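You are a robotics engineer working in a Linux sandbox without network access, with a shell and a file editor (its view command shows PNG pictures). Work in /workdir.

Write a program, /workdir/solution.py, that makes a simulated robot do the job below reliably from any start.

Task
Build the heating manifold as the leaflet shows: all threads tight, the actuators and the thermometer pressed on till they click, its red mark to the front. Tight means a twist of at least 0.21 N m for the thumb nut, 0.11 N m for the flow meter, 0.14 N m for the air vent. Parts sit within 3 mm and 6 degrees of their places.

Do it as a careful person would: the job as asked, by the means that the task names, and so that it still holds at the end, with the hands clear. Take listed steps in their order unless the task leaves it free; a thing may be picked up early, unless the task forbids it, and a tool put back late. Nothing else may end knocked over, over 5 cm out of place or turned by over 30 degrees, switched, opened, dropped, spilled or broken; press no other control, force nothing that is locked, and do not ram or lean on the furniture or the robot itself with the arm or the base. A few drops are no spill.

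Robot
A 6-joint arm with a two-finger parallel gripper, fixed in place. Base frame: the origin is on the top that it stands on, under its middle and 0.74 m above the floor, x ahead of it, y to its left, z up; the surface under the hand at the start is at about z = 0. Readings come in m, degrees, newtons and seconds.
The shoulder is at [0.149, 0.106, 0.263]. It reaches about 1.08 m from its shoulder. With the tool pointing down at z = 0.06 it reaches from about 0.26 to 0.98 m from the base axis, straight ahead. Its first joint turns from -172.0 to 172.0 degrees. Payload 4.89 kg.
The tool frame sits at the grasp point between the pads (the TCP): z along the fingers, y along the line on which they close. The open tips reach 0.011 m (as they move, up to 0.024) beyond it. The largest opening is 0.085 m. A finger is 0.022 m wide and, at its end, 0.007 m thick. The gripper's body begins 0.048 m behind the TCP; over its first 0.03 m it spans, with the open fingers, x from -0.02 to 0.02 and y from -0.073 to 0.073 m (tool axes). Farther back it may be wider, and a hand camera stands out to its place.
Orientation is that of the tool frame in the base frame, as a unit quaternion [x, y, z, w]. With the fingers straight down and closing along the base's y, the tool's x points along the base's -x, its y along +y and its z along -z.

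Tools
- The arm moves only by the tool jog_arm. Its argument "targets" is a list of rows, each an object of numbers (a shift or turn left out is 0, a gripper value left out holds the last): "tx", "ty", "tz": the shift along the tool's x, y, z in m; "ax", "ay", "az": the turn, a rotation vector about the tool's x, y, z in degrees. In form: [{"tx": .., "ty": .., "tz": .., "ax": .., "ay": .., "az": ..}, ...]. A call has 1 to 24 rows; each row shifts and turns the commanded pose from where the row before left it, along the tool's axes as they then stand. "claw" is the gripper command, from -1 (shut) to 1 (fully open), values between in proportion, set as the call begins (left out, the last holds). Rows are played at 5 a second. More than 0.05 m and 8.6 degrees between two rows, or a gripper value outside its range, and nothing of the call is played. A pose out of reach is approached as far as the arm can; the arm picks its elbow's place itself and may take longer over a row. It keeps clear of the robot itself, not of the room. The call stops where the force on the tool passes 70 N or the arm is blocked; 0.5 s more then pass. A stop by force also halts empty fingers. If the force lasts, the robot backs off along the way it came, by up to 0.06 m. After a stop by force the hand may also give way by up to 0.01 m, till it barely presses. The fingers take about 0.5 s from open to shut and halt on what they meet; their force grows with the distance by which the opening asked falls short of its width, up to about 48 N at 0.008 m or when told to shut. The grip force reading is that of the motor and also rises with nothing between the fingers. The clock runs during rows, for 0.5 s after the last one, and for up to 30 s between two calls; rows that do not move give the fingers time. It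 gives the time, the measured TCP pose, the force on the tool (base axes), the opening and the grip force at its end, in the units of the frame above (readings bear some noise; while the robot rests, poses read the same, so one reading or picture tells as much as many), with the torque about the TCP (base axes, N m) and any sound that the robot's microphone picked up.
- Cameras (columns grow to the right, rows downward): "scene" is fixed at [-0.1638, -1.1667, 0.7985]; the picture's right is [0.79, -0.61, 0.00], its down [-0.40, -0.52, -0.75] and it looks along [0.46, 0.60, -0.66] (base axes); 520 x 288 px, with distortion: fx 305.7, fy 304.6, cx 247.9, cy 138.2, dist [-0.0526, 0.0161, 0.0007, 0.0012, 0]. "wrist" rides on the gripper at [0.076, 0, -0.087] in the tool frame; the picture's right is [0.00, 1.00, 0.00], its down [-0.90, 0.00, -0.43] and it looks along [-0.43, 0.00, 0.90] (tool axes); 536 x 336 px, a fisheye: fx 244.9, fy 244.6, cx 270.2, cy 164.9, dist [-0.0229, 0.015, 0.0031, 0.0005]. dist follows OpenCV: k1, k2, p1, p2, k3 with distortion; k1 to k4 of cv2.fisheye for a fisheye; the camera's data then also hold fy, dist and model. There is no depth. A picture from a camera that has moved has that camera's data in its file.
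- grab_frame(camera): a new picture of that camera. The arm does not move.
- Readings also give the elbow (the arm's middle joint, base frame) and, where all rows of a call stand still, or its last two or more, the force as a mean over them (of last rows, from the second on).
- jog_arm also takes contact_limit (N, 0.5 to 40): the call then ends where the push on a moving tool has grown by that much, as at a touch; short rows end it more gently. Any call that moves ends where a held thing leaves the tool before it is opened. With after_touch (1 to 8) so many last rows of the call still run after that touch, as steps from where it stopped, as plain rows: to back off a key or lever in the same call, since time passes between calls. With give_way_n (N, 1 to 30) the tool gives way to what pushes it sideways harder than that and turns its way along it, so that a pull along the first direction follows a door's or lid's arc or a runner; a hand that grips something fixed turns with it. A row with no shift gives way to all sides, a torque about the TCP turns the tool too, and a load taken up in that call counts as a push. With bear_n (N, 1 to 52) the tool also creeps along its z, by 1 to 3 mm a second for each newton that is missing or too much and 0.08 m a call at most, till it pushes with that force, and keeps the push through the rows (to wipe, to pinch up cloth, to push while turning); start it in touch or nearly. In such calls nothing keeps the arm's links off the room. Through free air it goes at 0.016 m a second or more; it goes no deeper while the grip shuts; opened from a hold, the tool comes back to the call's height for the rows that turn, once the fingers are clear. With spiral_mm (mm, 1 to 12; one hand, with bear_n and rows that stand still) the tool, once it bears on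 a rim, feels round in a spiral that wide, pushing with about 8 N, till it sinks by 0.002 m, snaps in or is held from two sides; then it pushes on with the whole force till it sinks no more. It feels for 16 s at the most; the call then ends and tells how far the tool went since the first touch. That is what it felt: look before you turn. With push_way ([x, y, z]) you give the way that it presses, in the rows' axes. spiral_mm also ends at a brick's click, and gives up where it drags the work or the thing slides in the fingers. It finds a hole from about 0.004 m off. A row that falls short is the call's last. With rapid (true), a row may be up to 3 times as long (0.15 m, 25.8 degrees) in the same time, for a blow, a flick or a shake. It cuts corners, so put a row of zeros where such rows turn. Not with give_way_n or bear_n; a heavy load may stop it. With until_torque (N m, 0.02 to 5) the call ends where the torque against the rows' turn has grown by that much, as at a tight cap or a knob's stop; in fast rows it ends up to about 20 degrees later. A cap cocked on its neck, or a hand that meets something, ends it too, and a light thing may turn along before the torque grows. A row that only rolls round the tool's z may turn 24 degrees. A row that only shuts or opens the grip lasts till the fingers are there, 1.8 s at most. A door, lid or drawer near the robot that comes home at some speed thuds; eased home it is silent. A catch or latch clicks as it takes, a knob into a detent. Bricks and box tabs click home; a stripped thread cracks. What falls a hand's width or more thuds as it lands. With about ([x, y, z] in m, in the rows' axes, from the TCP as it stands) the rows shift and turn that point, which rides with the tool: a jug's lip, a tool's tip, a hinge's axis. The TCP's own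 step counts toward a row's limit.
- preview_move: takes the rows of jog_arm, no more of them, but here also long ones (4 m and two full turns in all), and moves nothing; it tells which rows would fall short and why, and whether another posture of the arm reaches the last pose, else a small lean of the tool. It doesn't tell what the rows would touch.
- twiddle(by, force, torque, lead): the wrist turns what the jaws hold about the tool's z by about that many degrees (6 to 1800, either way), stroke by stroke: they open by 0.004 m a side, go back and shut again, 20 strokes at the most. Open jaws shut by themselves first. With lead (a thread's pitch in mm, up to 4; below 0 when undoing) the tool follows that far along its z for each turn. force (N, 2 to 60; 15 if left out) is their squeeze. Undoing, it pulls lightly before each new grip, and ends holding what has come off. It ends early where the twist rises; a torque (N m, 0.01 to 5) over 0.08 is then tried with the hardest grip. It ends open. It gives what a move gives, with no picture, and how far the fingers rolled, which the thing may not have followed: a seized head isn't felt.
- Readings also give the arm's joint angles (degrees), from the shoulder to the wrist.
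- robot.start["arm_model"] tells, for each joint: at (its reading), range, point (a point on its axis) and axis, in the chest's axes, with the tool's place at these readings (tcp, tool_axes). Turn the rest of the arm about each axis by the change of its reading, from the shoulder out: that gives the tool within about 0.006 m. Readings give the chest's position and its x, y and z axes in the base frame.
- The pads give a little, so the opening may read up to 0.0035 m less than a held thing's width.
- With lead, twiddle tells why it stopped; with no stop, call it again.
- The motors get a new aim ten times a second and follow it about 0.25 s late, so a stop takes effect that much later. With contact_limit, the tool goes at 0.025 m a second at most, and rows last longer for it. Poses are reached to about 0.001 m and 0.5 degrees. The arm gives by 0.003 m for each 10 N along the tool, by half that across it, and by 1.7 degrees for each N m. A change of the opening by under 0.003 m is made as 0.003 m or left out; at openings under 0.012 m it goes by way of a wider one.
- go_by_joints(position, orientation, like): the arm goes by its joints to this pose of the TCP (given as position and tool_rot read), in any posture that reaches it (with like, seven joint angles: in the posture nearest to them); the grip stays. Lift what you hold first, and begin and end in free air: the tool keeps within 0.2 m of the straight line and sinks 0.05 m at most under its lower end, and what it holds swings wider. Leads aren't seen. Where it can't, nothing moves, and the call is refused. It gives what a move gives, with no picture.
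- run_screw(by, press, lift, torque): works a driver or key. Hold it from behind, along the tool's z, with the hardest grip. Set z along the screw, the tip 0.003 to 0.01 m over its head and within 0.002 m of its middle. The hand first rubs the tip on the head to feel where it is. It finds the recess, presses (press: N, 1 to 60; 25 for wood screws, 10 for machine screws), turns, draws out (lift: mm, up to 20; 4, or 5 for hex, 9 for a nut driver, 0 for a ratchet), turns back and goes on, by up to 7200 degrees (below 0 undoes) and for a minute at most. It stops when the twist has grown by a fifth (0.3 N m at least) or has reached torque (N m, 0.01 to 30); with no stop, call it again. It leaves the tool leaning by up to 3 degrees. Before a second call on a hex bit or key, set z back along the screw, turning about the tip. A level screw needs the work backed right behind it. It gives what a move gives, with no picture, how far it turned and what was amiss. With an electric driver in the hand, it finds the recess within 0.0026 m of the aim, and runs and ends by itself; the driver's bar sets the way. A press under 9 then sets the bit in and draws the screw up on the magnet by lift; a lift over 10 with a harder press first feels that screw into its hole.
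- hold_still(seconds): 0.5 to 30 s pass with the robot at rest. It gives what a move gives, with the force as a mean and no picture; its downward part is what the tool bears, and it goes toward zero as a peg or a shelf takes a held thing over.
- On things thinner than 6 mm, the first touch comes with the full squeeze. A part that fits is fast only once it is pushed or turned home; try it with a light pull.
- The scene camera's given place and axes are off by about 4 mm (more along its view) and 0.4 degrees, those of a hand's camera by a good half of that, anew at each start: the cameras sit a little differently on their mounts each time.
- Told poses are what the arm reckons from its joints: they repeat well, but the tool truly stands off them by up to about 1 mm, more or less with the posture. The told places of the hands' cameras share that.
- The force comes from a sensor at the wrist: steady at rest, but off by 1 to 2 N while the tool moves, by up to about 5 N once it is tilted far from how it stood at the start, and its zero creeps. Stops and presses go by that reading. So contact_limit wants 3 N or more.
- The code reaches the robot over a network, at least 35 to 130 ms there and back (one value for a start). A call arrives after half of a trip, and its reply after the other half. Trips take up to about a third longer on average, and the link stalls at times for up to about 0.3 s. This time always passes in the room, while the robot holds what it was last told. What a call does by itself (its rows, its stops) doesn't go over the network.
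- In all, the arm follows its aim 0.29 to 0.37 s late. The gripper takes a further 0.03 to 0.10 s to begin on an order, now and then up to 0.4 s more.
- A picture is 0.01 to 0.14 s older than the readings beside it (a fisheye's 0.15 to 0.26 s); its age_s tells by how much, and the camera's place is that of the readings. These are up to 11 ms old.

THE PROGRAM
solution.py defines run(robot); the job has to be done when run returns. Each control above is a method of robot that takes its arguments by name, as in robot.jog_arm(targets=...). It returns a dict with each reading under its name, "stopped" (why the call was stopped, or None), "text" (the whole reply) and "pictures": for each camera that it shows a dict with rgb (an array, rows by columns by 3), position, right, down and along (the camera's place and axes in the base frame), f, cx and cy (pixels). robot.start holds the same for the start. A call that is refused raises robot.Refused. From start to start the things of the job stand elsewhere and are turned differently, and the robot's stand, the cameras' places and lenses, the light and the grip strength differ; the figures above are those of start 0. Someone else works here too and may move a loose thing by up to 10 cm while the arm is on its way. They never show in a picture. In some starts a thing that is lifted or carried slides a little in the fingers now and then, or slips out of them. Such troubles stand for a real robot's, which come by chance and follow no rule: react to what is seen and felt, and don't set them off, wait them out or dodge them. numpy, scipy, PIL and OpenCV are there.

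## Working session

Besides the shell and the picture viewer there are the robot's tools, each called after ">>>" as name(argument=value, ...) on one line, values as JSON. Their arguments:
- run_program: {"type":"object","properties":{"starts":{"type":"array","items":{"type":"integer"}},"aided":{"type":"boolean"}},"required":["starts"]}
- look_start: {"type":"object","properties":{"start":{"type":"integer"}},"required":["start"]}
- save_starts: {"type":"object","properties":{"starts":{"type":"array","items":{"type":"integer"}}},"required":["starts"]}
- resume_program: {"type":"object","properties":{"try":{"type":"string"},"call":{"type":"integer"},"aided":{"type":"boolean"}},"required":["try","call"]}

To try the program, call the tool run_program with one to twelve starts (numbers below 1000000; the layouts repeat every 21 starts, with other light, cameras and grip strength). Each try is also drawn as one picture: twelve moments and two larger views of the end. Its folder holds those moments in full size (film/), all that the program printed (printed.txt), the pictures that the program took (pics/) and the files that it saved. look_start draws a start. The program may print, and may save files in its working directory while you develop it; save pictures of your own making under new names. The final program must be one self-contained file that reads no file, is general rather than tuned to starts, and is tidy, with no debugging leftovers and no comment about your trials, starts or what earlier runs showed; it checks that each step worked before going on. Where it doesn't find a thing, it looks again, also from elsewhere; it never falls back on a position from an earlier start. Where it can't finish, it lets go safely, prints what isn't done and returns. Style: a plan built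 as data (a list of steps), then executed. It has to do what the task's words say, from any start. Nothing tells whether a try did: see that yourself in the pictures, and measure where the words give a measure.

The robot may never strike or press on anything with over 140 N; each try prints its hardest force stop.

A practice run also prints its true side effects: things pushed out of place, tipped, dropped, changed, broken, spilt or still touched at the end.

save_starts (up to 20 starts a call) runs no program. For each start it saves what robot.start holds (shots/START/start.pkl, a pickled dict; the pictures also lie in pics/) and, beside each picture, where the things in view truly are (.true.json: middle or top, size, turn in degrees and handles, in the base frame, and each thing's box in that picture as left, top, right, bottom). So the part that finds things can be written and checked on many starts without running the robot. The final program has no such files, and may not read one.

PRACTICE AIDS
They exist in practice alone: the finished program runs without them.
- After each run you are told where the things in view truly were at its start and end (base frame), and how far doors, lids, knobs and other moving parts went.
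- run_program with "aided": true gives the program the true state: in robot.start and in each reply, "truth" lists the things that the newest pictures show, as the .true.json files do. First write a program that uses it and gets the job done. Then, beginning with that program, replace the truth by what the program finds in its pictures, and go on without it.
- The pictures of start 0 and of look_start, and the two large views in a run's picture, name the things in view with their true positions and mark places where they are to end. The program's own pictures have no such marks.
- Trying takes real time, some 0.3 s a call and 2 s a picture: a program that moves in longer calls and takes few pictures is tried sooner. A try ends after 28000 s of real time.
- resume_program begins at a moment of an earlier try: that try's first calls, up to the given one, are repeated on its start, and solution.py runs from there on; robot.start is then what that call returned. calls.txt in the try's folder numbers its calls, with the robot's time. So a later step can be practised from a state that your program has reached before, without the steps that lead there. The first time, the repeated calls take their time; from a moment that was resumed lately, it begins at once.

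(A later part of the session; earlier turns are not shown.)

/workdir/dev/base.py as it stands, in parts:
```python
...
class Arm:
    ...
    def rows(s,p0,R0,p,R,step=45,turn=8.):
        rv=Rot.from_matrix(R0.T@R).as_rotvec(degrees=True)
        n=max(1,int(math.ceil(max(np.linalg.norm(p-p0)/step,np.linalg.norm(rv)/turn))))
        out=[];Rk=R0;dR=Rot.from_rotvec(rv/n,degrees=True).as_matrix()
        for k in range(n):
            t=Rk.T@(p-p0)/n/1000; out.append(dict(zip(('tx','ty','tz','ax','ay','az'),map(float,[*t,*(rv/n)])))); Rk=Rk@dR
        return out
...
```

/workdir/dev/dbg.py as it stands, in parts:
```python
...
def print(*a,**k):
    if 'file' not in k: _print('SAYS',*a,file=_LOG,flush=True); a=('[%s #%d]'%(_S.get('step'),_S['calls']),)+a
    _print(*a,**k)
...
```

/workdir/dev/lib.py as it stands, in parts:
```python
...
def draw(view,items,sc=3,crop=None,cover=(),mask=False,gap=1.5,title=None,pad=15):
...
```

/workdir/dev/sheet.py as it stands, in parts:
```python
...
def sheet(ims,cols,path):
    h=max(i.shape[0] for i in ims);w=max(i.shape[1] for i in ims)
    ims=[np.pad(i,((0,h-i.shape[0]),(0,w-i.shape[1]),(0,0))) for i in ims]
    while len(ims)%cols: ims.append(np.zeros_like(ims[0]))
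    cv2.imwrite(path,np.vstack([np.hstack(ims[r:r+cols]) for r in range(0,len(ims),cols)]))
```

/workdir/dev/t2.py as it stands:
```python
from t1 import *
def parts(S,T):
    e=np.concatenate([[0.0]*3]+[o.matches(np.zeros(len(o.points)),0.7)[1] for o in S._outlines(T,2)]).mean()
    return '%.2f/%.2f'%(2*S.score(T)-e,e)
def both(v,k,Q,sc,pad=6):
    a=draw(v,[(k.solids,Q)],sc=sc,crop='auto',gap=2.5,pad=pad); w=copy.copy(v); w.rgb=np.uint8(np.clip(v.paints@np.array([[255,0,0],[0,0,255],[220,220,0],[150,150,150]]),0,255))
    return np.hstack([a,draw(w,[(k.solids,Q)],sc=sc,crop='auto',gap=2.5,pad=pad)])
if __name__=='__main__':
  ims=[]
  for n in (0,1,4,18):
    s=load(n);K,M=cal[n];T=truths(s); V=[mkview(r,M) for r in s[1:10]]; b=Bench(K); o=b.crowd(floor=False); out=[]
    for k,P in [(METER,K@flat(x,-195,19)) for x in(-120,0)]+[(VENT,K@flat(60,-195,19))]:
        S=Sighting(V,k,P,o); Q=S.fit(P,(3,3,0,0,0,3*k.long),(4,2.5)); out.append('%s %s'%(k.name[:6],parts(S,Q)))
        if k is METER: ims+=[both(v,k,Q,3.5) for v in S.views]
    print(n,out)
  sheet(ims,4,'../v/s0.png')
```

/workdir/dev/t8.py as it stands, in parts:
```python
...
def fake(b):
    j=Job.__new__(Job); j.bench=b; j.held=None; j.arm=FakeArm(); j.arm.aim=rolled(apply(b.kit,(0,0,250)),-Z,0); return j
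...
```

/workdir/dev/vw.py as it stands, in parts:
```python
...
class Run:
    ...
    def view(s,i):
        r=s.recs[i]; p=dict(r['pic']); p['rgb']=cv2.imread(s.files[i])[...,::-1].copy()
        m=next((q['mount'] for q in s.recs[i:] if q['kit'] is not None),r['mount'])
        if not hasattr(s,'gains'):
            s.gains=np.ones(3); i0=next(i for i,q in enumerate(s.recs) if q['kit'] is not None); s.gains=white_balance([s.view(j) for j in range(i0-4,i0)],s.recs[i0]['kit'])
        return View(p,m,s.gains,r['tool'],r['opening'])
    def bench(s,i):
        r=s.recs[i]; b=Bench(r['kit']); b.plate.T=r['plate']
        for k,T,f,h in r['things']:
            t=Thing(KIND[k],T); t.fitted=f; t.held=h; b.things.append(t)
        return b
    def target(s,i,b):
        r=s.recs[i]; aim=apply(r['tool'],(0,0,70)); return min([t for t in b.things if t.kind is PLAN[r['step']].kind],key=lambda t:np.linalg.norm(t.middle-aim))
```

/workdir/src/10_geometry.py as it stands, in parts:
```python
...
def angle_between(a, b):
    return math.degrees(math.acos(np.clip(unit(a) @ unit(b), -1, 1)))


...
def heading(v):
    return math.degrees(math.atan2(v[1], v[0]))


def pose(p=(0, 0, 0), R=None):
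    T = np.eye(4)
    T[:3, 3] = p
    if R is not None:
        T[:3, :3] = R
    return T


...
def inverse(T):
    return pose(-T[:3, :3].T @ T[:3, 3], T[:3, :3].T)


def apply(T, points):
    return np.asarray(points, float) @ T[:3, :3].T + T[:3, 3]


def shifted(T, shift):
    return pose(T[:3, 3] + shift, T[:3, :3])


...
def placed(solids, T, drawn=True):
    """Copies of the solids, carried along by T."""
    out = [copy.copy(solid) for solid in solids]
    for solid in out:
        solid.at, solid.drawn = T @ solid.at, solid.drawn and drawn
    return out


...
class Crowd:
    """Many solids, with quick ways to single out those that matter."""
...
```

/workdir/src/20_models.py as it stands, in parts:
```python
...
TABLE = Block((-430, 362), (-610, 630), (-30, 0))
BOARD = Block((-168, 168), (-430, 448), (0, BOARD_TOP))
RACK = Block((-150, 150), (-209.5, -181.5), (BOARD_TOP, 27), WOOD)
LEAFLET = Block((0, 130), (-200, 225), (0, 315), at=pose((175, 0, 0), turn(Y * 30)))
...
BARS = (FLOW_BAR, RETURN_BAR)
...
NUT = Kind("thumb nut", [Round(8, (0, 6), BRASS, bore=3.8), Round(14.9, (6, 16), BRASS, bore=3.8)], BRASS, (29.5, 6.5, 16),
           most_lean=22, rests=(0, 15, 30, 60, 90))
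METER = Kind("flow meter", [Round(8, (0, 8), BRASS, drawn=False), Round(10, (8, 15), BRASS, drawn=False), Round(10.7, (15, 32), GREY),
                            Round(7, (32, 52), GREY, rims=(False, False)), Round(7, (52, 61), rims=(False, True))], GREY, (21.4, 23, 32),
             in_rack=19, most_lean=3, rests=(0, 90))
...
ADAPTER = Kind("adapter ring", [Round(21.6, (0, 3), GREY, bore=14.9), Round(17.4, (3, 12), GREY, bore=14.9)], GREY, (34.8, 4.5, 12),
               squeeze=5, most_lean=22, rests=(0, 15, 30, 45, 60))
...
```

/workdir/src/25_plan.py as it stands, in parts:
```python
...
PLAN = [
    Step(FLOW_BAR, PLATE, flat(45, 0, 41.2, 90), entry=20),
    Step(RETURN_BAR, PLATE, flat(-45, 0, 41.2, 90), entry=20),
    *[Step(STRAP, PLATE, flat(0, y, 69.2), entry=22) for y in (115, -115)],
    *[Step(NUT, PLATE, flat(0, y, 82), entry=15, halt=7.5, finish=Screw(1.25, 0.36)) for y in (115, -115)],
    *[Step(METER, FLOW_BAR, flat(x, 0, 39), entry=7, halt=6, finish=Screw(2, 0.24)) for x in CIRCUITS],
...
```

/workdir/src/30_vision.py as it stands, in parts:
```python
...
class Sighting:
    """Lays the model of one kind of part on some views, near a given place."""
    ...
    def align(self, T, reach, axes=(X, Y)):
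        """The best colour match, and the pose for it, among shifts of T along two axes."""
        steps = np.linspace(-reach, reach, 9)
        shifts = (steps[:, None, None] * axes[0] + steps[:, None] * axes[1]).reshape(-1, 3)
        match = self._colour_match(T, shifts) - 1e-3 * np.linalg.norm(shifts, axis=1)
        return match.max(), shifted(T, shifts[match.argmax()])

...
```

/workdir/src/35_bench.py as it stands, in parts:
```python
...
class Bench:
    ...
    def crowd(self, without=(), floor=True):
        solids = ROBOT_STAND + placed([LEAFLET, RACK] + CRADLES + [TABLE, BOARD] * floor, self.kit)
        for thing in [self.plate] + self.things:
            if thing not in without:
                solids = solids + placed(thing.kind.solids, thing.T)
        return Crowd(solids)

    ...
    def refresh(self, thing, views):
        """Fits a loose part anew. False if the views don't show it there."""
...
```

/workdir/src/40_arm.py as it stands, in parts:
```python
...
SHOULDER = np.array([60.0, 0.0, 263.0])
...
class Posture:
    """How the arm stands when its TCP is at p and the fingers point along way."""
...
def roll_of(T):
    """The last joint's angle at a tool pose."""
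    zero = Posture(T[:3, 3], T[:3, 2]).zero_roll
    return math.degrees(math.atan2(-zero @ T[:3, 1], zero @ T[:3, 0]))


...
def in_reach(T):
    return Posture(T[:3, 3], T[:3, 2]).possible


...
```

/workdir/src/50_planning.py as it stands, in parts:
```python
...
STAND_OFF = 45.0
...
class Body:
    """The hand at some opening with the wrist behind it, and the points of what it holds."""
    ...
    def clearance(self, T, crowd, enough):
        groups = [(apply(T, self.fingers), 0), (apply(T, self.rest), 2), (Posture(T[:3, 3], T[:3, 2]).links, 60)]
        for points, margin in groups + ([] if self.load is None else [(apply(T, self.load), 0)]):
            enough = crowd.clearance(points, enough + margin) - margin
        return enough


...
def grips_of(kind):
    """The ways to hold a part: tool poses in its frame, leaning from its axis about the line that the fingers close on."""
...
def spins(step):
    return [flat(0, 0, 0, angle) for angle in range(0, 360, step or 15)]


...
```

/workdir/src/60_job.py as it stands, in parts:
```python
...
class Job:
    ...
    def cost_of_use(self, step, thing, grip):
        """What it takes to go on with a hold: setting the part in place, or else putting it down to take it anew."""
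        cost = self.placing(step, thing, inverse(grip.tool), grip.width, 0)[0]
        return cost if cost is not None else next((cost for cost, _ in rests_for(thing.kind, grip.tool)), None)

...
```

```bash
cd /workdir/dev; export OMP_NUM_THREADS=1 OPENBLAS_NUM_THREADS=1; cat t8.py; cat > a.py <<'E'
from vw import *
R=Run('016_start4'); R1=Run('016_start1')
ims=[cv2.resize(R.view(i).rgb[...,::-1],None,fx=1.8,fy=1.8,interpolation=cv2.INTER_CUBIC) for i in (28,29,31)]+[cv2.resize(R1.view(68).rgb[...,::-1],None,fx=1.8,fy=1.8,interpolation=cv2.INTER_CUBIC)]
sheet(ims,2,'../v/s0.png')
b=R.bench(31); th=[t for t in b.things if t.kind is NUT and not t.fitted][0]; print(np.round(inverse(b.kit)@th.T,2), b.kit[:3,3])
E
python a.py
```

```text
from t1 import *
def surveyed(n):
    f=f'/tmp/bench{n}.pkl'; KIND={k.name:k for k in WANT}
    if not os.path.exists(f):
        s=load(n);K,M=cal[n]; b=Bench(K); b.search([mkview(r,M) for r in s[1:10]],WANT)
        for r in s[10:]:
            c=np.array(near(r,truths(s))['centre'])*1000; th=min([x for x in b.things if x.kind.name==r['name']],key=lambda x:np.linalg.norm(x.middle-c)); b.refresh(th,[mkview(r,M)])
        print('  ',len(b.things)," | ".join(x for x in report(b,truths(s)) if not(x[-2:] in("d0","d1","d2") or " t0" in x[-3:])))
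        pickle.dump((K,[(t.kind.name,t.T) for t in b.things]),open(f,'wb'))
    K,L=pickle.load(open(f,'rb')); b=Bench(K); b.things=[Thing(KIND[k],T) for k,T in L]; return b
class FakeArm: pass
def fake(b):
    j=Job.__new__(Job); j.bench=b; j.held=None; j.arm=FakeArm(); j.arm.aim=rolled(apply(b.kit,(0,0,250)),-Z,0); return j
def route(j,goal,opening,load=None):
    r=next((r for m in (15,5) for r in routes(j.arm.aim,goal,Body(opening,load),j.bench.crowd(without=[j.held]),apply(j.bench.kit,(-40,0,0)),m,40)),None); j.arm.aim=goal; return '' if r else ' NOROUTE'
def play(j,st,th):
    b=j.bench; out=''
    for _ in range(4):
        use=functools.partial(j.cost_of_use,st,th); g=plan_grasp(th,b,j.arm.aim,use)
        if g is None: return out+' NONE t%.0f %s'%(th.tilt,np.round(apply(inverse(b.kit),th.middle)))
        if g.grip.cost>20 or g.use>30: out+=' t%.0f l%d c%d/%.0f'%(th.tilt,g.grip.lean,g.grip.cost,g.use)
        out+=route(j,g.tool@pose(-Z*45),g.opening); j.arm.aim=g.lifted; j.held=th; H=inverse(g.grip.tool); load=apply(H,st.kind.skin[::3])
        T=j.placing(st,th,H,g.grip.width,roll_of(j.arm.aim))[1]
        if T is not None:
            out+=route(j,shifted(T,Z*(st.entry+18-st.halt)),g.grip.width,load); j.held=None; j.arm.aim=shifted(T,Z*(st.entry+28)); return out
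        T=next(plan_resting(th,H,g.grip.width,b,j.arm.aim,use),None)
        if T is None: j.held=None; return out+' NOREST'
        out+=route(j,shifted(T,Z*20),g.grip.width,load); j.held=None; th.T=T@H; j.arm.aim=shifted(T,Z*30); out+=' rest t%.0f %s'%(th.tilt,np.round(apply(inverse(b.kit),th.middle))[:2])
        if th.tilt<65 and 0 in th.kind.rests: th.T=b.resting(th.kind,pose(th.T[:3,3],swing(th.T[:3,2],Z)@th.T[:3,:3]))
    return out+' LOOP'
if __name__=='__main__':
  for n in map(int,sys.argv[1:]):
    b=surveyed(n); j=fake(b); out=[]; t0=time.time()
    for st in PLAN:
        if not b.loose(st.kind): out.append('MISSING'); continue
        th=b.loose(st.kind)[0]; o=play(j,st,th)
        if o: out.append(st.kind.name[:6]+o)
        th.T=j.seat(st); b.mark_fitted(th)
    print(n,'%.0f s'%(time.time()-t0),' | '.join(out))
[[ 3.9000e-01 -3.9000e-01  8.4000e-01  1.7379e+02]
 [ 1.1000e-01  9.2000e-01  3.8000e-01 -2.2790e+02]
 [-9.1000e-01 -5.0000e-02  4.0000e-01  1.0460e+01]
 [ 0.0000e+00  0.0000e+00  0.0000e+00  1.0000e+00]] [ 3.20172261e+02 -5.20235818e+02  1.39621425e-02]
```

View /workdir/v/s0.png

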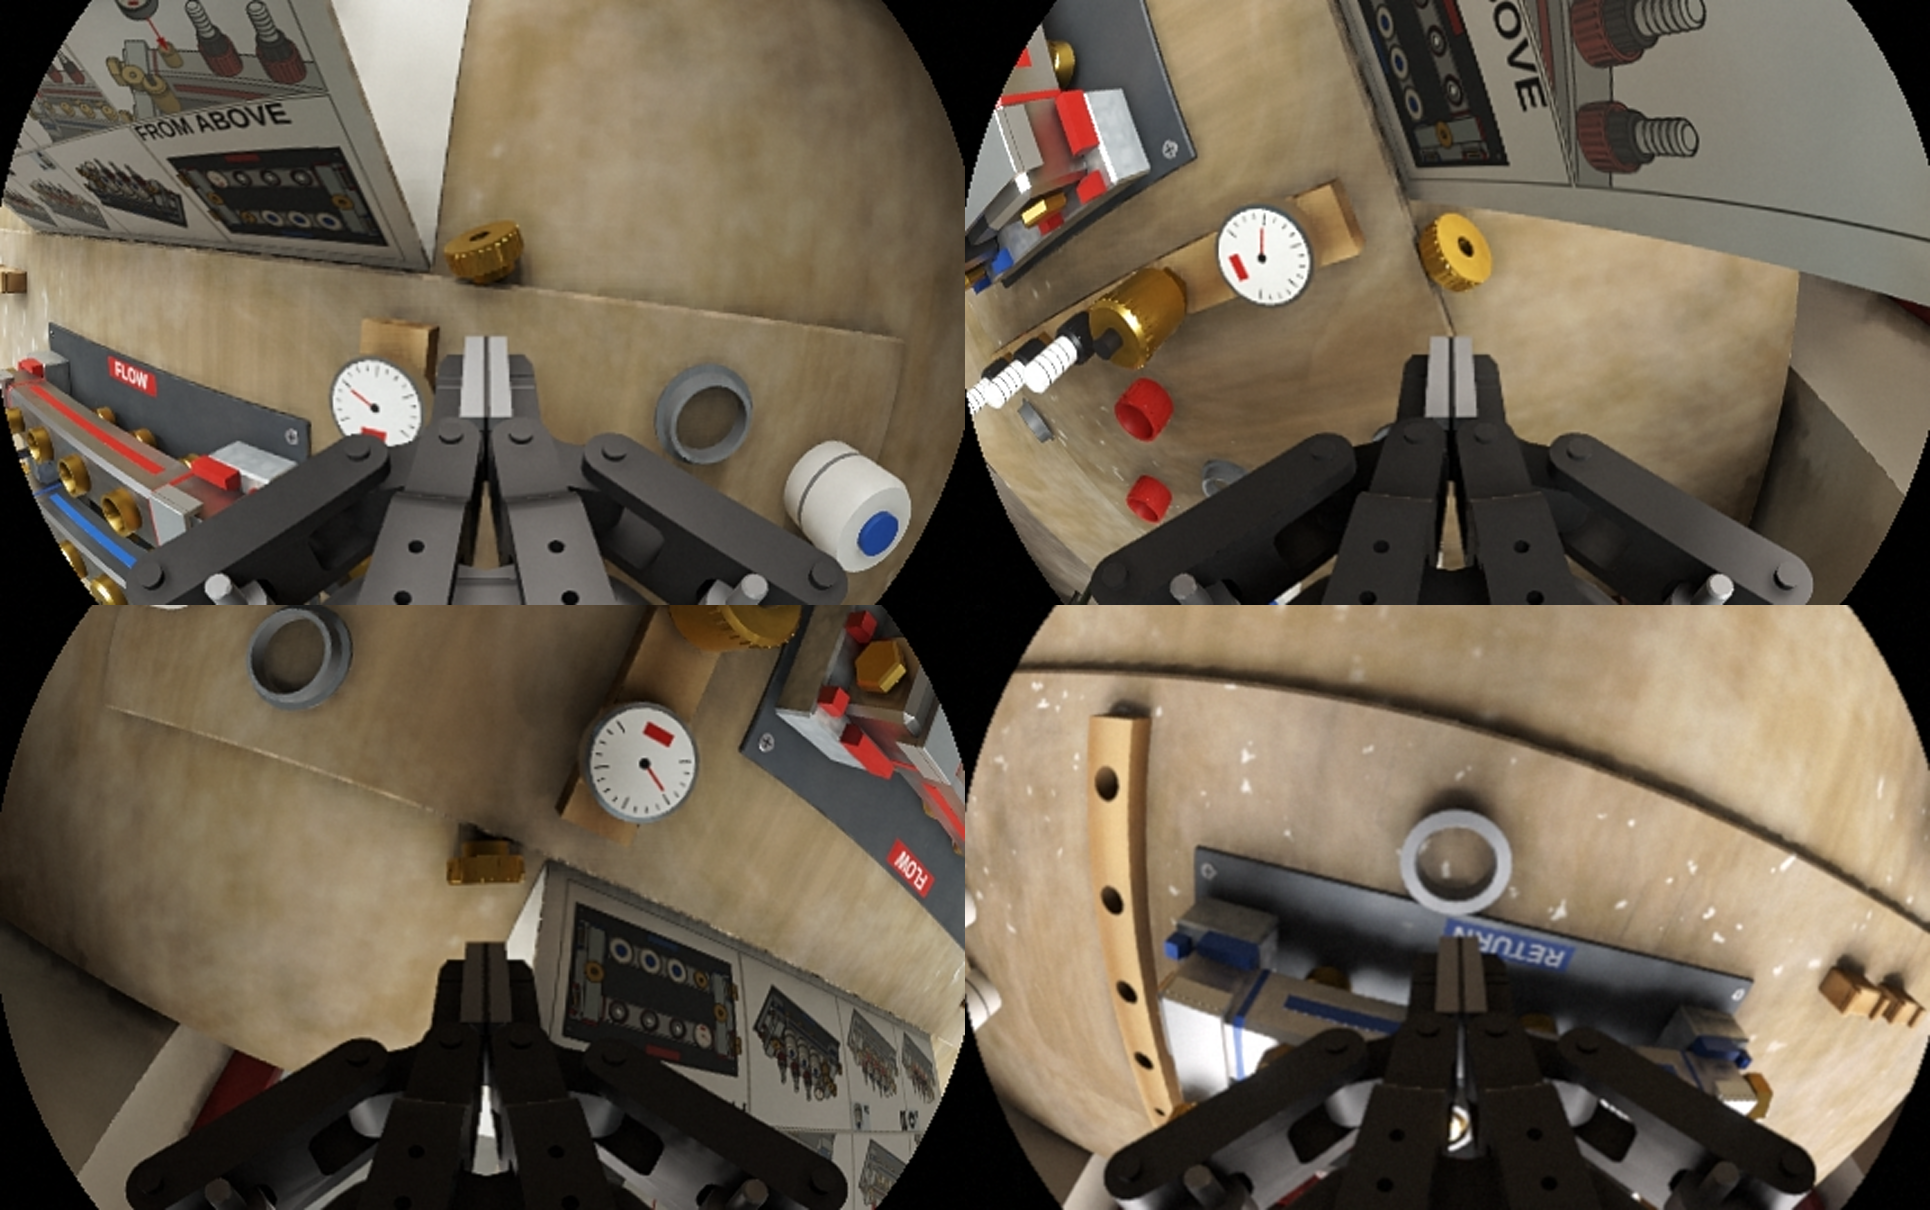

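```bash
cd /workdir/dev; export OMP_NUM_THREADS=1 OPENBLAS_NUM_THREADS=1; cat > e.py <<'E'
from vw import *
import t8
def why(b,thing,st,j):
    around = Crowd(b.crowd(without=[thing], floor=False).solids + placed([TABLE, BOARD], shifted(b.kit, -Z)))
    everything = Crowd(around.solids + placed(thing.kind.solids, thing.T)); rows=[]
    for (k, grip), spin in itertools.product(enumerate(grips_of(thing.kind)), spins(180 * thing.kind.long)):
        T = thing.T @ spin @ grip.tool
        if T[2,2]>-0.45: continue
        ap=[T @ pose(-Z * back) for back in (0, 12, 28, STAND_OFF)]
        room = Body(grip.width).clearance(T, around, 8)
        if room<-2: continue
        sp=[min(Body(grip.width + 2 * gap).clearance(P, everything, 6) for P in ap) for gap in (7,4,2.5)]
        g=grip._replace(tool=spin@grip.tool)
        rows.append((min(room,max(sp)),'l%d c%.0f spin%.0f tilt%.0f room %.1f sp %s reach %s %s roll %.0f use %s'%(grip.lean,grip.cost,heading(spin[:3,0]),angle_between(T[:3,2],-Z),room,np.round(sp,1),in_reach(T),in_reach(ap[-1]),roll_of(T),j.cost_of_use(st,thing,g))))
    for r in sorted(rows,key=lambda r:-r[0])[:14]: print(r[1])
if __name__=='__main__':
  for n,i,k,s in (('016_start4',31,NUT,5),('016_start1',69,ADAPTER,16)):
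    R=Run(n); b=R.bench(i); th=[t for t in b.things if t.kind is k and not t.fitted][0]; j=t8.fake(b); print(n); why(b,th,PLAN[s],j)
E
python e.py
```

```text
016_start4
l75 c112 spin30 tilt27 room 4.3 sp [2.9 3.4 2.1] reach False False roll -104 use 93.0
l75 c112 spin15 tilt14 room 3.3 sp [4.7 3.7 2.1] reach False False roll -99 use 93.0
l75 c108 spin15 tilt14 room 2.8 sp [4.1 3.1 2.1] reach False False roll -99 use 93.0
l75 c108 spin30 tilt27 room 3.4 sp [2.  2.5 2.1] reach False False roll -104 use 93.0
l75 c97 spin30 tilt27 room 2.1 sp [2.1 2.1 2.1] reach False False roll 76 use 93.0
l75 c102 spin15 tilt14 room 2.1 sp [3.4 2.3 2.1] reach False False roll -99 use 93.0
l90 c112 spin15 tilt26 room 2.0 sp [4.8 3.5 2.1] reach False False roll 76 use 108.0
l90 c127 spin15 tilt26 room 2.0 sp [4.8 3.5 2.1] reach False False roll -104 use 108.0
l75 c93 spin30 tilt27 room 1.6 sp [1.6 1.6 1.6] reach False False roll 76 use 93.0
l75 c102 spin30 tilt27 room 2.1 sp [0.6 1.2 1.6] reach False False roll -104 use 93.0
l60 c81 spin45 tilt38 room 2.5 sp [-0.5  0.7  1.5] reach False False roll -105 use 78.0
l90 c112 spin30 tilt35 room 1.9 sp [0.3 0.9 1.3] reach False False roll 72 use 108.0
l90 c127 spin30 tilt35 room 1.9 sp [0.3 0.9 1.3] reach False False roll -108 use 108.0
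l90 c108 spin15 tilt26 room 1.1 sp [3.9 2.6 1.8] reach False False roll 76 use 108.0
016_start1
l180 c192 spin0 tilt0 room 4.0 sp [3.  0.2 0.6] reach True True roll 91 use None
l180 c192 spin180 tilt0 room 4.0 sp [3.  0.2 0.6] reach True True roll -89 use None
l180 c207 spin0 tilt0 room 4.0 sp [3.  0.2 0.6] reach True True roll -89 use None
l180 c207 spin180 tilt0 room 4.0 sp [3.  0.2 0.6] reach True True roll 91 use None
l180 c192 spin15 tilt0 room 4.0 sp [3.  0.2 0.6] reach True True roll 106 use None
l180 c192 spin165 tilt0 room 4.0 sp [3.  0.2 0.6] reach True True roll -104 use None
l180 c192 spin-165 tilt0 room 4.0 sp [3.  0.2 0.6] reach True True roll -74 use None
l180 c192 spin-15 tilt0 room 4.0 sp [3.  0.2 0.6] reach True True roll 76 use None
l180 c207 spin15 tilt0 room 4.0 sp [3.  0.2 0.6] reach True True roll -74 use None
l180 c207 spin165 tilt0 room 4.0 sp [3.  0.2 0.6] reach True True roll 76 use None
l180 c207 spin-165 tilt0 room 4.0 sp [3.  0.2 0.6] reach True True roll 106 use None
l180 c207 spin-15 tilt0 room 4.0 sp [3.  0.2 0.6] reach True True roll -104 use None
l180 c186 spin0 tilt0 room 2.5 sp [ 3.1  0.  -0.4] reach True True roll 91 use None
l180 c186 spin15 tilt0 room 2.5 sp [ 3.1  0.  -0.4] reach True True roll 106 use None
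```

```bash
cd /workdir/dev; export OMP_NUM_THREADS=1 OPENBLAS_NUM_THREADS=1; cat > a.py <<'E'
from vw import *
import t8
R=Run('016_start4'); b=R.bench(31); thing=[t for t in b.things if t.kind is NUT and not t.fitted][0]; j=t8.fake(b)
sets={'leaf':placed([LEAFLET],b.kit),'floor':placed([TABLE, BOARD], shifted(b.kit, -Z)),'rest':[s for t in b.things if t is not thing for s in placed(t.kind.solids,t.T)]+placed([RACK],b.kit),'self':placed(NUT.solids,thing.T)}
sets={k:Crowd(v) for k,v in sets.items()}
def span(T):
    P=Posture(T[:3,3],T[:3,2]); return np.linalg.norm(P.links[-1]-SHOULDER)
for (k, grip), spin in itertools.product(enumerate(grips_of(thing.kind)), spins(0)):
    T = thing.T @ spin @ grip.tool
    if T[2,2]>-0.45 or grip.lean<60 or T[2,0]<-2 or abs(heading(spin[:3,0]))>31 or grip.tool[1,1]>0: continue
    ap=[T @ pose(-Z * back) for back in (0, 12, 28, STAND_OFF)]
    c={k:round(min(Body(grip.width+8).clearance(P,s,9) for P in ap),1) for k,s in sets.items()}
    if c['floor']>-1: print(grip.lean,grip.cost,round(heading(spin[:3,0])),np.round(T[:3,2],2),'span %.0f %.0f'%(span(T),span(ap[-1])),c)
ims=[draw(R.view(i),[(placed([LEAFLET,BOARD],b.kit),np.eye(4)),(NUT.solids,thing.T)],sc=3,crop=(60,230,180,380),gap=3) for i in (28,29,31)]
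sheet(ims,3,'../v/s0.png')
E
python a.py | sed 's/np.float64//g'
```

```text
60 60 0 [-0.08 -0.09 -0.99] span 748 749 {'leaf': (-41.0), 'floor': (3.6), 'rest': 9, 'self': (4.1)}
60 60 15 [-0.18  0.11 -0.98] span 809 821 {'leaf': (-36.5), 'floor': (8.6), 'rest': 9, 'self': (4.1)}
60 60 30 [-0.3   0.3  -0.91] span 873 894 {'leaf': (-26.3), 'floor': (4.4), 'rest': 9, 'self': (4.1)}
60 60 -30 [ 0.04 -0.5  -0.87] span 654 632 {'leaf': (-48.0), 'floor': (2.5), 'rest': 9, 'self': (4.1)}
60 60 -15 [-0.   -0.3  -0.95] span 694 683 {'leaf': (-43.4), 'floor': (2.9), 'rest': 9, 'self': (4.1)}
60 66.0 0 [-0.08 -0.09 -0.99] span 748 749 {'leaf': (-41.8), 'floor': (4.4), 'rest': 9, 'self': (4.1)}
60 66.0 15 [-0.18  0.11 -0.98] span 810 821 {'leaf': (-37.0), 'floor': 9, 'rest': 9, 'self': (4.1)}
60 66.0 30 [-0.3   0.3  -0.91] span 873 894 {'leaf': (-26.9), 'floor': (5.0), 'rest': 9, 'self': (4.1)}
60 66.0 -30 [ 0.04 -0.5  -0.87] span 655 632 {'leaf': (-48.7), 'floor': (3.1), 'rest': 9, 'self': (4.1)}
60 66.0 -15 [-0.   -0.3  -0.95] span 695 684 {'leaf': (-44.1), 'floor': (4.1), 'rest': 9, 'self': (4.1)}
75 75 15 [ 0.05  0.24 -0.97] span 807 818 {'leaf': (-7.9), 'floor': (0.9), 'rest': 9, 'self': (4.1)}
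75 81.0 15 [ 0.05  0.24 -0.97] span 807 818 {'leaf': (-7.1), 'floor': (2.3), 'rest': 9, 'self': (4.1)}
75 81.0 30 [-0.08  0.44 -0.89] span 879 900 {'leaf': (0.3), 'floor': (-0.2), 'rest': 9, 'self': (4.1)}
75 87 15 [ 0.05  0.24 -0.97] span 808 819 {'leaf': (-6.4), 'floor': (3.8), 'rest': 9, 'self': (4.2)}
75 87 30 [-0.08  0.44 -0.89] span 879 901 {'leaf': (1.0), 'floor': (1.2), 'rest': 9, 'self': (4.2)}
75 93.0 0 [ 0.16  0.01 -0.99] span 738 737 {'leaf': (-9.9), 'floor': (0.4), 'rest': 9, 'self': (4.1)}
75 93.0 15 [ 0.05  0.24 -0.97] span 808 819 {'leaf': (-5.6), 'floor': (5.2), 'rest': 9, 'self': (4.1)}
75 93.0 30 [-0.08  0.44 -0.89] span 880 902 {'leaf': (1.6), 'floor': (2.5), 'rest': 9, 'self': (4.1)}
75 97.0 0 [ 0.16  0.01 -0.99] span 738 737 {'leaf': (-9.3), 'floor': (1.3), 'rest': 9, 'self': (4.1)}
75 97.0 15 [ 0.05  0.24 -0.97] span 808 820 {'leaf': (-5.0), 'floor': (6.2), 'rest': 9, 'self': (4.1)}
75 97.0 30 [-0.08  0.44 -0.89] span 881 902 {'leaf': (2.1), 'floor': (3.4), 'rest': 9, 'self': (4.1)}
90 96.0 15 [ 0.27  0.35 -0.9 ] span 808 820 {'leaf': (2.7), 'floor': (-0.1), 'rest': (7.6), 'self': (4.1)}
90 102 15 [ 0.27  0.35 -0.9 ] span 809 820 {'leaf': (3.8), 'floor': (1.2), 'rest': (7.6), 'self': (4.2)}
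90 108.0 15 [ 0.27  0.35 -0.9 ] span 809 821 {'leaf': (4.9), 'floor': (2.6), 'rest': (7.7), 'self': (4.1)}
90 108.0 30 [ 0.14  0.56 -0.82] span 885 908 {'leaf': (8.7), 'floor': (0.1), 'rest': 9, 'self': (4.1)}
90 112.0 15 [ 0.27  0.35 -0.9 ] span 809 821 {'leaf': (5.6), 'floor': (3.5), 'rest': (7.6), 'self': (4.1)}
90 112.0 30 [ 0.14  0.56 -0.82] span 886 908 {'leaf': 9, 'floor': (0.9), 'rest': 9, 'self': (4.1)}
105 117 15 [ 0.48  0.44 -0.76] span 813 826 {'leaf': (5.8), 'floor': (-0.9), 'rest': (4.3), 'self': (4.2)}
105 123.0 15 [ 0.48  0.44 -0.76] span 814 826 {'leaf': (7.2), 'floor': (0.3), 'rest': (4.1), 'self': (4.1)}
105 127.0 15 [ 0.48  0.44 -0.76] span 814 826 {'leaf': (8.1), 'floor': (1.0), 'rest': (4.0), 'self': (4.1)}
```

View /workdir/v/s0.png

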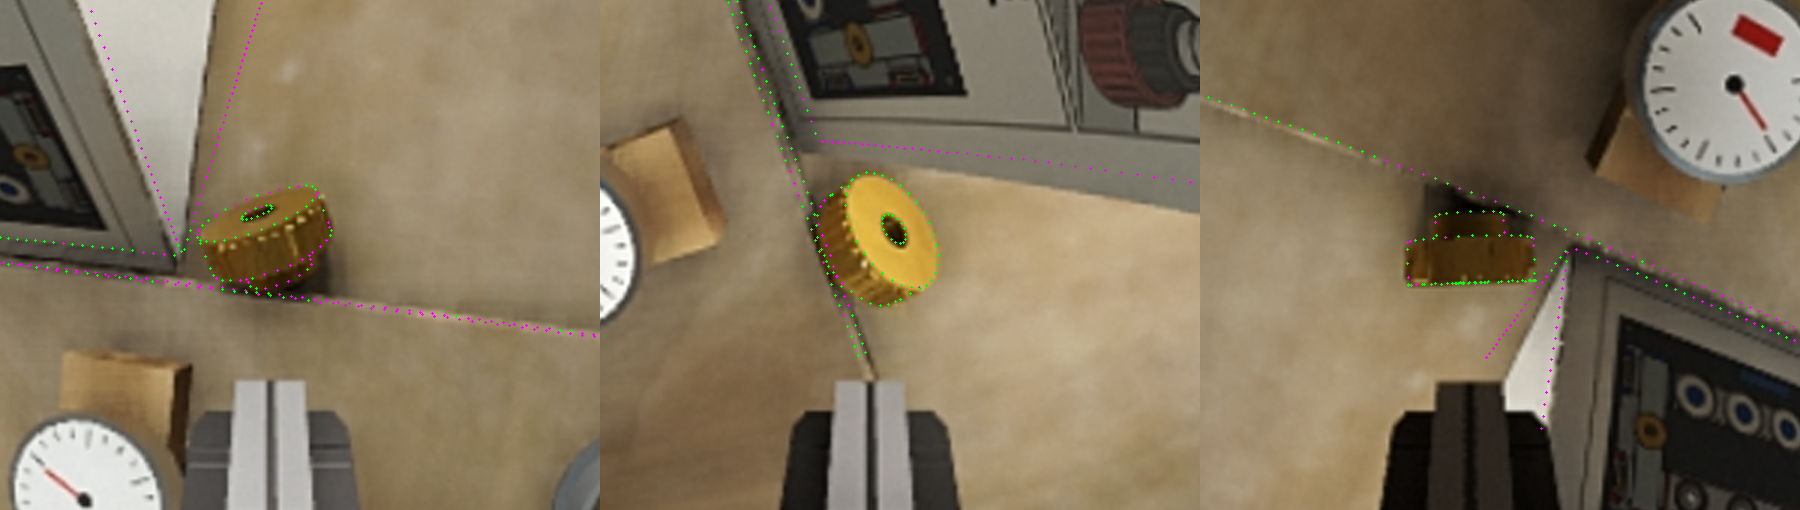

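```bash
cd /workdir/dev; export OMP_NUM_THREADS=1 OPENBLAS_NUM_THREADS=1; cat > a.py <<'E'
from vw import *
R=Run('016_start0'); R1=Run('016_start3')
print([(i,r['who']) for i,r in enumerate(R.recs)][42:52])
ims=[cv2.resize(v.rgb[...,::-1],None,fx=1.6,fy=1.6,interpolation=cv2.INTER_CUBIC) for v in (R.view(38),R.view(39),R1.view(37),R1.view(38))]
sheet(ims,2,'../v/s0.png')
E
python a.py; ls ../runs/016_start3/film
```

```text
[(42, 'confirm'), (43, 'survey>look_at'), (44, 'survey>look_at'), (45, 'survey>look_at'), (46, 'survey>look_at'), (47, 'survey>look_at'), (48, 'survey>look_at'), (49, 'survey>look_at'), (50, 'survey>look_at'), (51, 'survey>look_at')]
00_0s.png
01_25s.png
02_64s.png
03_93s.png
04_123s.png
05_156s.png
06_298s.png
07_471s.png
08_616s.png
09_803s.png
10_989s.png
11_1184s.png
```

View /workdir/v/s0.png

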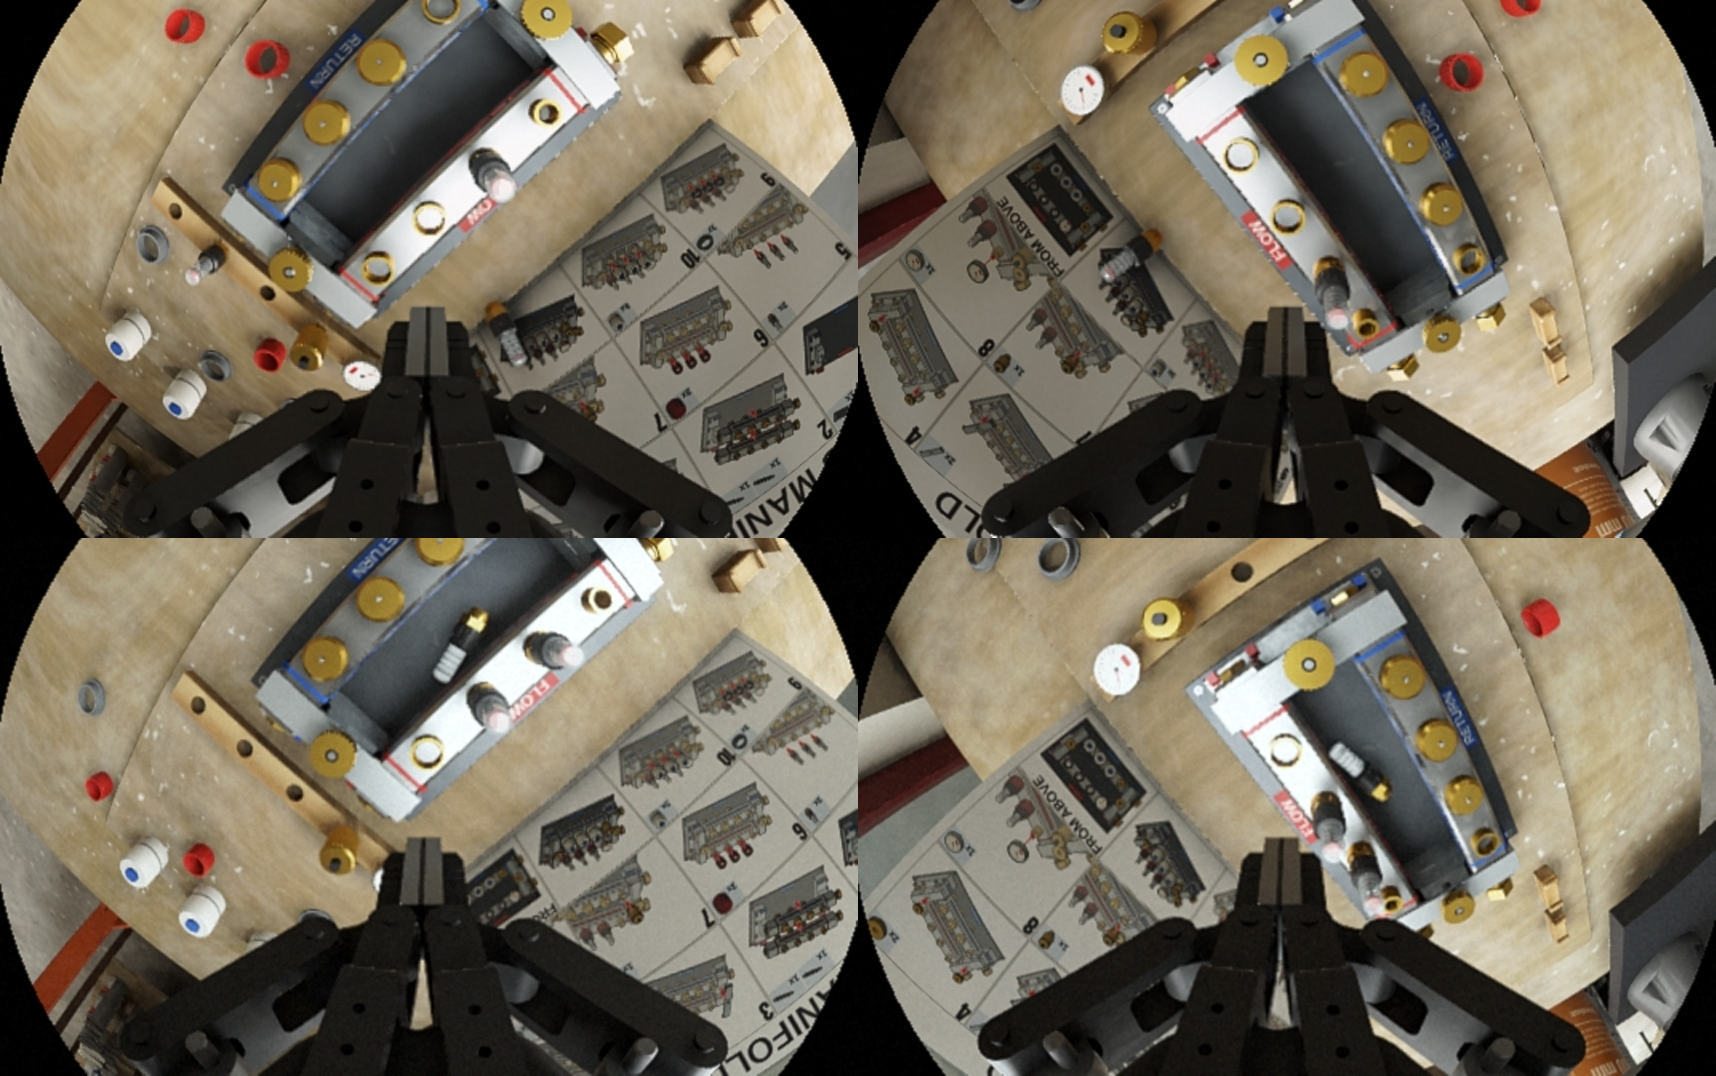

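```bash
cd /workdir/dev; export OMP_NUM_THREADS=1 OPENBLAS_NUM_THREADS=1; cat ed.py; cat > t10.py <<'E'
# refresh regression over recorded approach views: t10.py run names...
from vw import *
def truth_of(r,kind,T):
    mid=apply(T,(10,0,16.9) if kind in BARS else kind.middle); c=[t for t in r['truth'] if t['name']==kind.name]
    t=min(c,key=lambda t:np.linalg.norm(np.array(t['centre'])*1000-mid)) if c else None
    return (None,None) if t is None or np.linalg.norm(np.array(t['centre'])*1000-mid)>25 else (np.array(t['centre'])*1000-mid,t['tilt'])
if __name__=='__main__':
  stats={}; t0=time.time()
  for n in sys.argv[1:]:
    R=Run(n); out=[]
    for i,r in enumerate(R.recs):
        if r['who']!='fetch>approach' or R.recs[i-1]['who'].startswith('fetch>approach'): continue
        b=R.bench(i); th=R.target(i,b); T0=th.T; ok=b.refresh(th,[R.view(i)]); e,tilt=truth_of(r,th.kind,th.T)
        if e is None: e,tilt=(T0-th.T)[:3,3],th.tilt
        d=np.linalg.norm(e[:2]); stats.setdefault(th.kind.name,[]).append((d,th.score))
        if not ok or d>1.6 or abs(min(tilt,180-tilt)-min(th.tilt,180-th.tilt))>5: out.append('%d %s %s %.2f %s t%.0f/%.0f'%(i,th.kind.name[:6],ok,th.score,np.round(e,1),th.tilt,tilt))
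    print(n,' | '.join(out))
  print(' | '.join('%s %.2f %.2f/%.2f'%(k[:6],np.median(np.array(v)[:,0]),np.median(np.array(v)[:,1]),np.min(np.array(v)[:,1])) for k,v in stats.items()),'%.0f s'%(time.time()-t0))
E
A="016_start0 016_start1 016_start2 016_start3 016_start4 016_start5 016_start9 016_start13"; B="015_start0 015_start1 015_start2 015_start7 015_start5 015_start9 015_start13 014_start0 014_start7"
python t10.py $A > /tmp/a.txt & python t10.py $B > /tmp/b.txt; wait; cat /tmp/a.txt /tmp/b.txt
```

```text
def sub(f,a,b):
    f='/workdir/src/'+f if '/' not in f else f
    s=open(f).read(); assert s.count(a)==1,(f,s.count(a),a); open(f,'w').write(s.replace(a,b,1))
def cut(f,a,b,new):
    """replace from the start of a up to the start of b"""
    f='/workdir/src/'+f if '/' not in f else f
    s=open(f).read(); assert s.count(a)==1,(f,s.count(a),a); i=s.index(a); j=len(s) if b is None else s.index(b,i); open(f,'w').write(s[:i]+new+s[j:])
016_start0 14 return True 0.57 [ 3.8  0.4 -0.9] t0/0 | 34 flow m True 0.63 [6.2 3.4 0. ] t0/0 | 36 flow m True 0.69 [ 9.6 -0.3  0. ] t0/0
016_start1 34 flow m True 0.67 [3.2 2.7 0. ] t0/0
016_start2 20 clamp  True 0.84 [ 1.3  1.  -3.4] t6/5 | 30 flow m True 0.65 [4.4 3.9 0. ] t0/0
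016_start3 14 return True 0.57 [ 3.4 -0.2 -0.9] t0/0 | 35 flow m True 0.65 [0.6 3.6 0. ] t0/0
016_start4 20 clamp  True 0.82 [ 0.2 -2.6 -3.6] t6/6
016_start5 11 flow b False 0.47 [3.2 0.5 0.1] t0/0 | 17 return True 0.52 [ 3.8  0.5 -0.9] t0/0 | 43 flow m True 0.61 [6.6 3.9 0. ] t0/0
016_start9 11 flow b True 0.49 [-3.3  0.3  0.1] t0/0 | 20 clamp  True 0.80 [-0.2 -2.4  1.4] t10/5 | 32 flow m True 0.66 [-1.3  3.6  0.5] t0/0 | 36 flow m True 0.80 [ 0.7 -1.7  0. ] t0/0 | 45 lock r True 0.67 [-2.9  1.   2. ] t88/90 | 65 valve  True 0.84 [ 1.  -1.8  0. ] t0/0
016_start13 
flow b 0.92 0.60/0.47 | return 0.90 0.63/0.52 | clamp  0.75 0.85/0.79 | thumb  0.51 0.79/0.68 | flow m 0.79 0.75/0.61 | lock r 0.57 0.81/0.58 | air ve 0.42 0.81/0.77 | thermo 0.31 0.86/0.85 | adapte 0.44 0.73/0.61 | valve  0.78 0.71/0.64 30 s
015_start0 
015_start1 47 lock r True 0.80 [1.4 1.3 2.9] t89/90
015_start2 
015_start7 26 clamp  False 0.00 [0. 0. 0.] t5/5 | 61 air ve True 0.64 [-1.6  1.5 -0. ] t0/0 | 64 thermo True 0.73 [0.7 1.5 0. ] t0/0
015_start5 
015_start9 11 flow b False 0.52 [-0.2  0.8  0.1] t0/0
015_start13 
014_start0 Traceback (most recent call last):
  File "/workdir/dev/t10.py", line 10, in <module>
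    R=Run(n); out=[]
  File "/workdir/dev/vw.py", line 5, in __init__
    s.dir=glob.glob(f'/workdir/runs/{name}')[0]; s.recs=pickle.load(open(s.dir+'/views.pkl','rb')); s.files=sorted(glob.glob(s.dir+'/pics/*_wrist.png'),key=lambda f:int(f.split('/')[-1].split('_')[0]))[1:]; assert len(s.files)==len(s.recs),(len(s.files),len(s.recs))
                                                                    ~~~~^^^^^^^^^^^^^^^^^^^^^^^^^
FileNotFoundError: [Errno 2] No such file or directory: '/workdir/runs/014_start7/views.pkl'
```

```bash
cd /workdir/dev; export OMP_NUM_THREADS=1 OPENBLAS_NUM_THREADS=1; cat > a.py <<'E'
from t10 import *
ims=[]
for n in ('015_start0','016_start0','015_start5','016_start5'):
    R=Run(n)
    for i,r in enumerate(R.recs):
        if r['who']!='fetch>approach' or R.recs[i-1]['who'].startswith('fetch>approach'): continue
        b=R.bench(i); th=R.target(i,b)
        if th.kind not in (METER,)+BARS: continue
        v=R.view(i); S=Sighting([v],th.kind,th.T,b.crowd(without=[th],floor=False)); T0=th.T
        m,T=S.align(T0,16); b.refresh(th,[v]); e,_=truth_of(r,th.kind,th.T)
        print(n,i,th.kind.name,'tool',np.round(apply(inverse(r['tool']),apply(T0,th.kind.middle))),'age',r['pic'].get('age_s'),'align',np.round((T-T0)[:2,3]),'moved',np.round((th.T-T0)[:2,3],1),parts(S,T0),parts(S,th.T),e if e is None else np.round(e,1))
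        if th.kind in BARS and n[:3]=='016': ims.append(draw(v,[(th.kind.solids,th.T)],sc=1.8,gap=4))
sheet(ims,2,'../v/s0.png')
E
python a.py
```

```text
015_start0 11 flow bar tool [-0.  0. 55.] age 0.215 align [0. 0.] moved [ 0.6 -0.6] 0.64/0.40 0.63/0.59 [0.1 0.6 0.1]
015_start0 14 return bar tool [-0. -0. 55.] age 0.215 align [0. 0.] moved [ 0.1 -0.4] 0.70/0.49 0.70/0.58 [ 0.4  0.6 -0.9]
016_start0 11 flow bar tool [ 0. -1. 55.] age 0.221 align [0. 0.] moved [0.2 0.1] 0.63/0.51 0.63/0.59 [0.4 0.1 0.1]
016_start0 14 return bar tool [ 1.  0. 56.] age 0.205 align [-4.  0.] moved [-3.3  0.3] 0.71/0.49 0.69/0.41 [ 3.8  0.4 -0.9]
016_start0 31 flow meter tool [-0.  0. 62.] age 0.204 align [0. 0.] moved [0.1 0.6] 0.64/0.56 0.65/0.60 [0.3 0.2 0.5]
016_start0 34 flow meter tool [-0. -0. 62.] age 0.202 align [-8. -4.] moved [-6.2 -3.4] 0.73/0.66 0.80/0.31 None
016_start0 36 flow meter tool [ 0. -0. 63.] age 0.219 align [-8.  0.] moved [-9.6  0.3] 0.43/0.26 0.73/0.60 None
016_start0 40 flow meter tool [ 1. -1. 62.] age 0.197 align [0. 0.] moved [ 0.1 -0. ] 0.85/0.67 0.85/0.67 [0.1 0.8 0.5]
015_start5 17 flow bar tool [-1.  1. 56.] age 0.235 align [0. 0.] moved [0.4 0.3] 0.63/0.34 0.63/0.46 [0.4 0.2 0.1]
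016_start5 11 flow bar tool [-0.  1. 56.] age 0.245 align [4. 4.] moved [0. 0.] 0.58/0.31 0.58/0.31 [3.2 0.5 0.1]
016_start5 17 return bar tool [-1.  0. 55.] age 0.23 align [-4.  0.] moved [-3.1  0.1] 0.64/0.36 0.65/0.35 [ 3.8  0.5 -0.9]
016_start5 40 flow meter tool [ 1. -0. 62.] age 0.237 align [0. 0.] moved [-0.4  0.2] 0.78/0.55 0.79/0.59 [-0.1  0.6  0.5]
016_start5 43 flow meter tool [ 1.  0. 62.] age 0.235 align [-8. -4.] moved [-6.6 -3.9] 0.74/0.59 0.77/0.29 None
016_start5 47 flow meter tool [ 0. -0. 62.] age 0.241 align [0. 0.] moved [-0.2 -0.4] 0.73/0.54 0.74/0.61 [-0.5  0.7  0.5]
```

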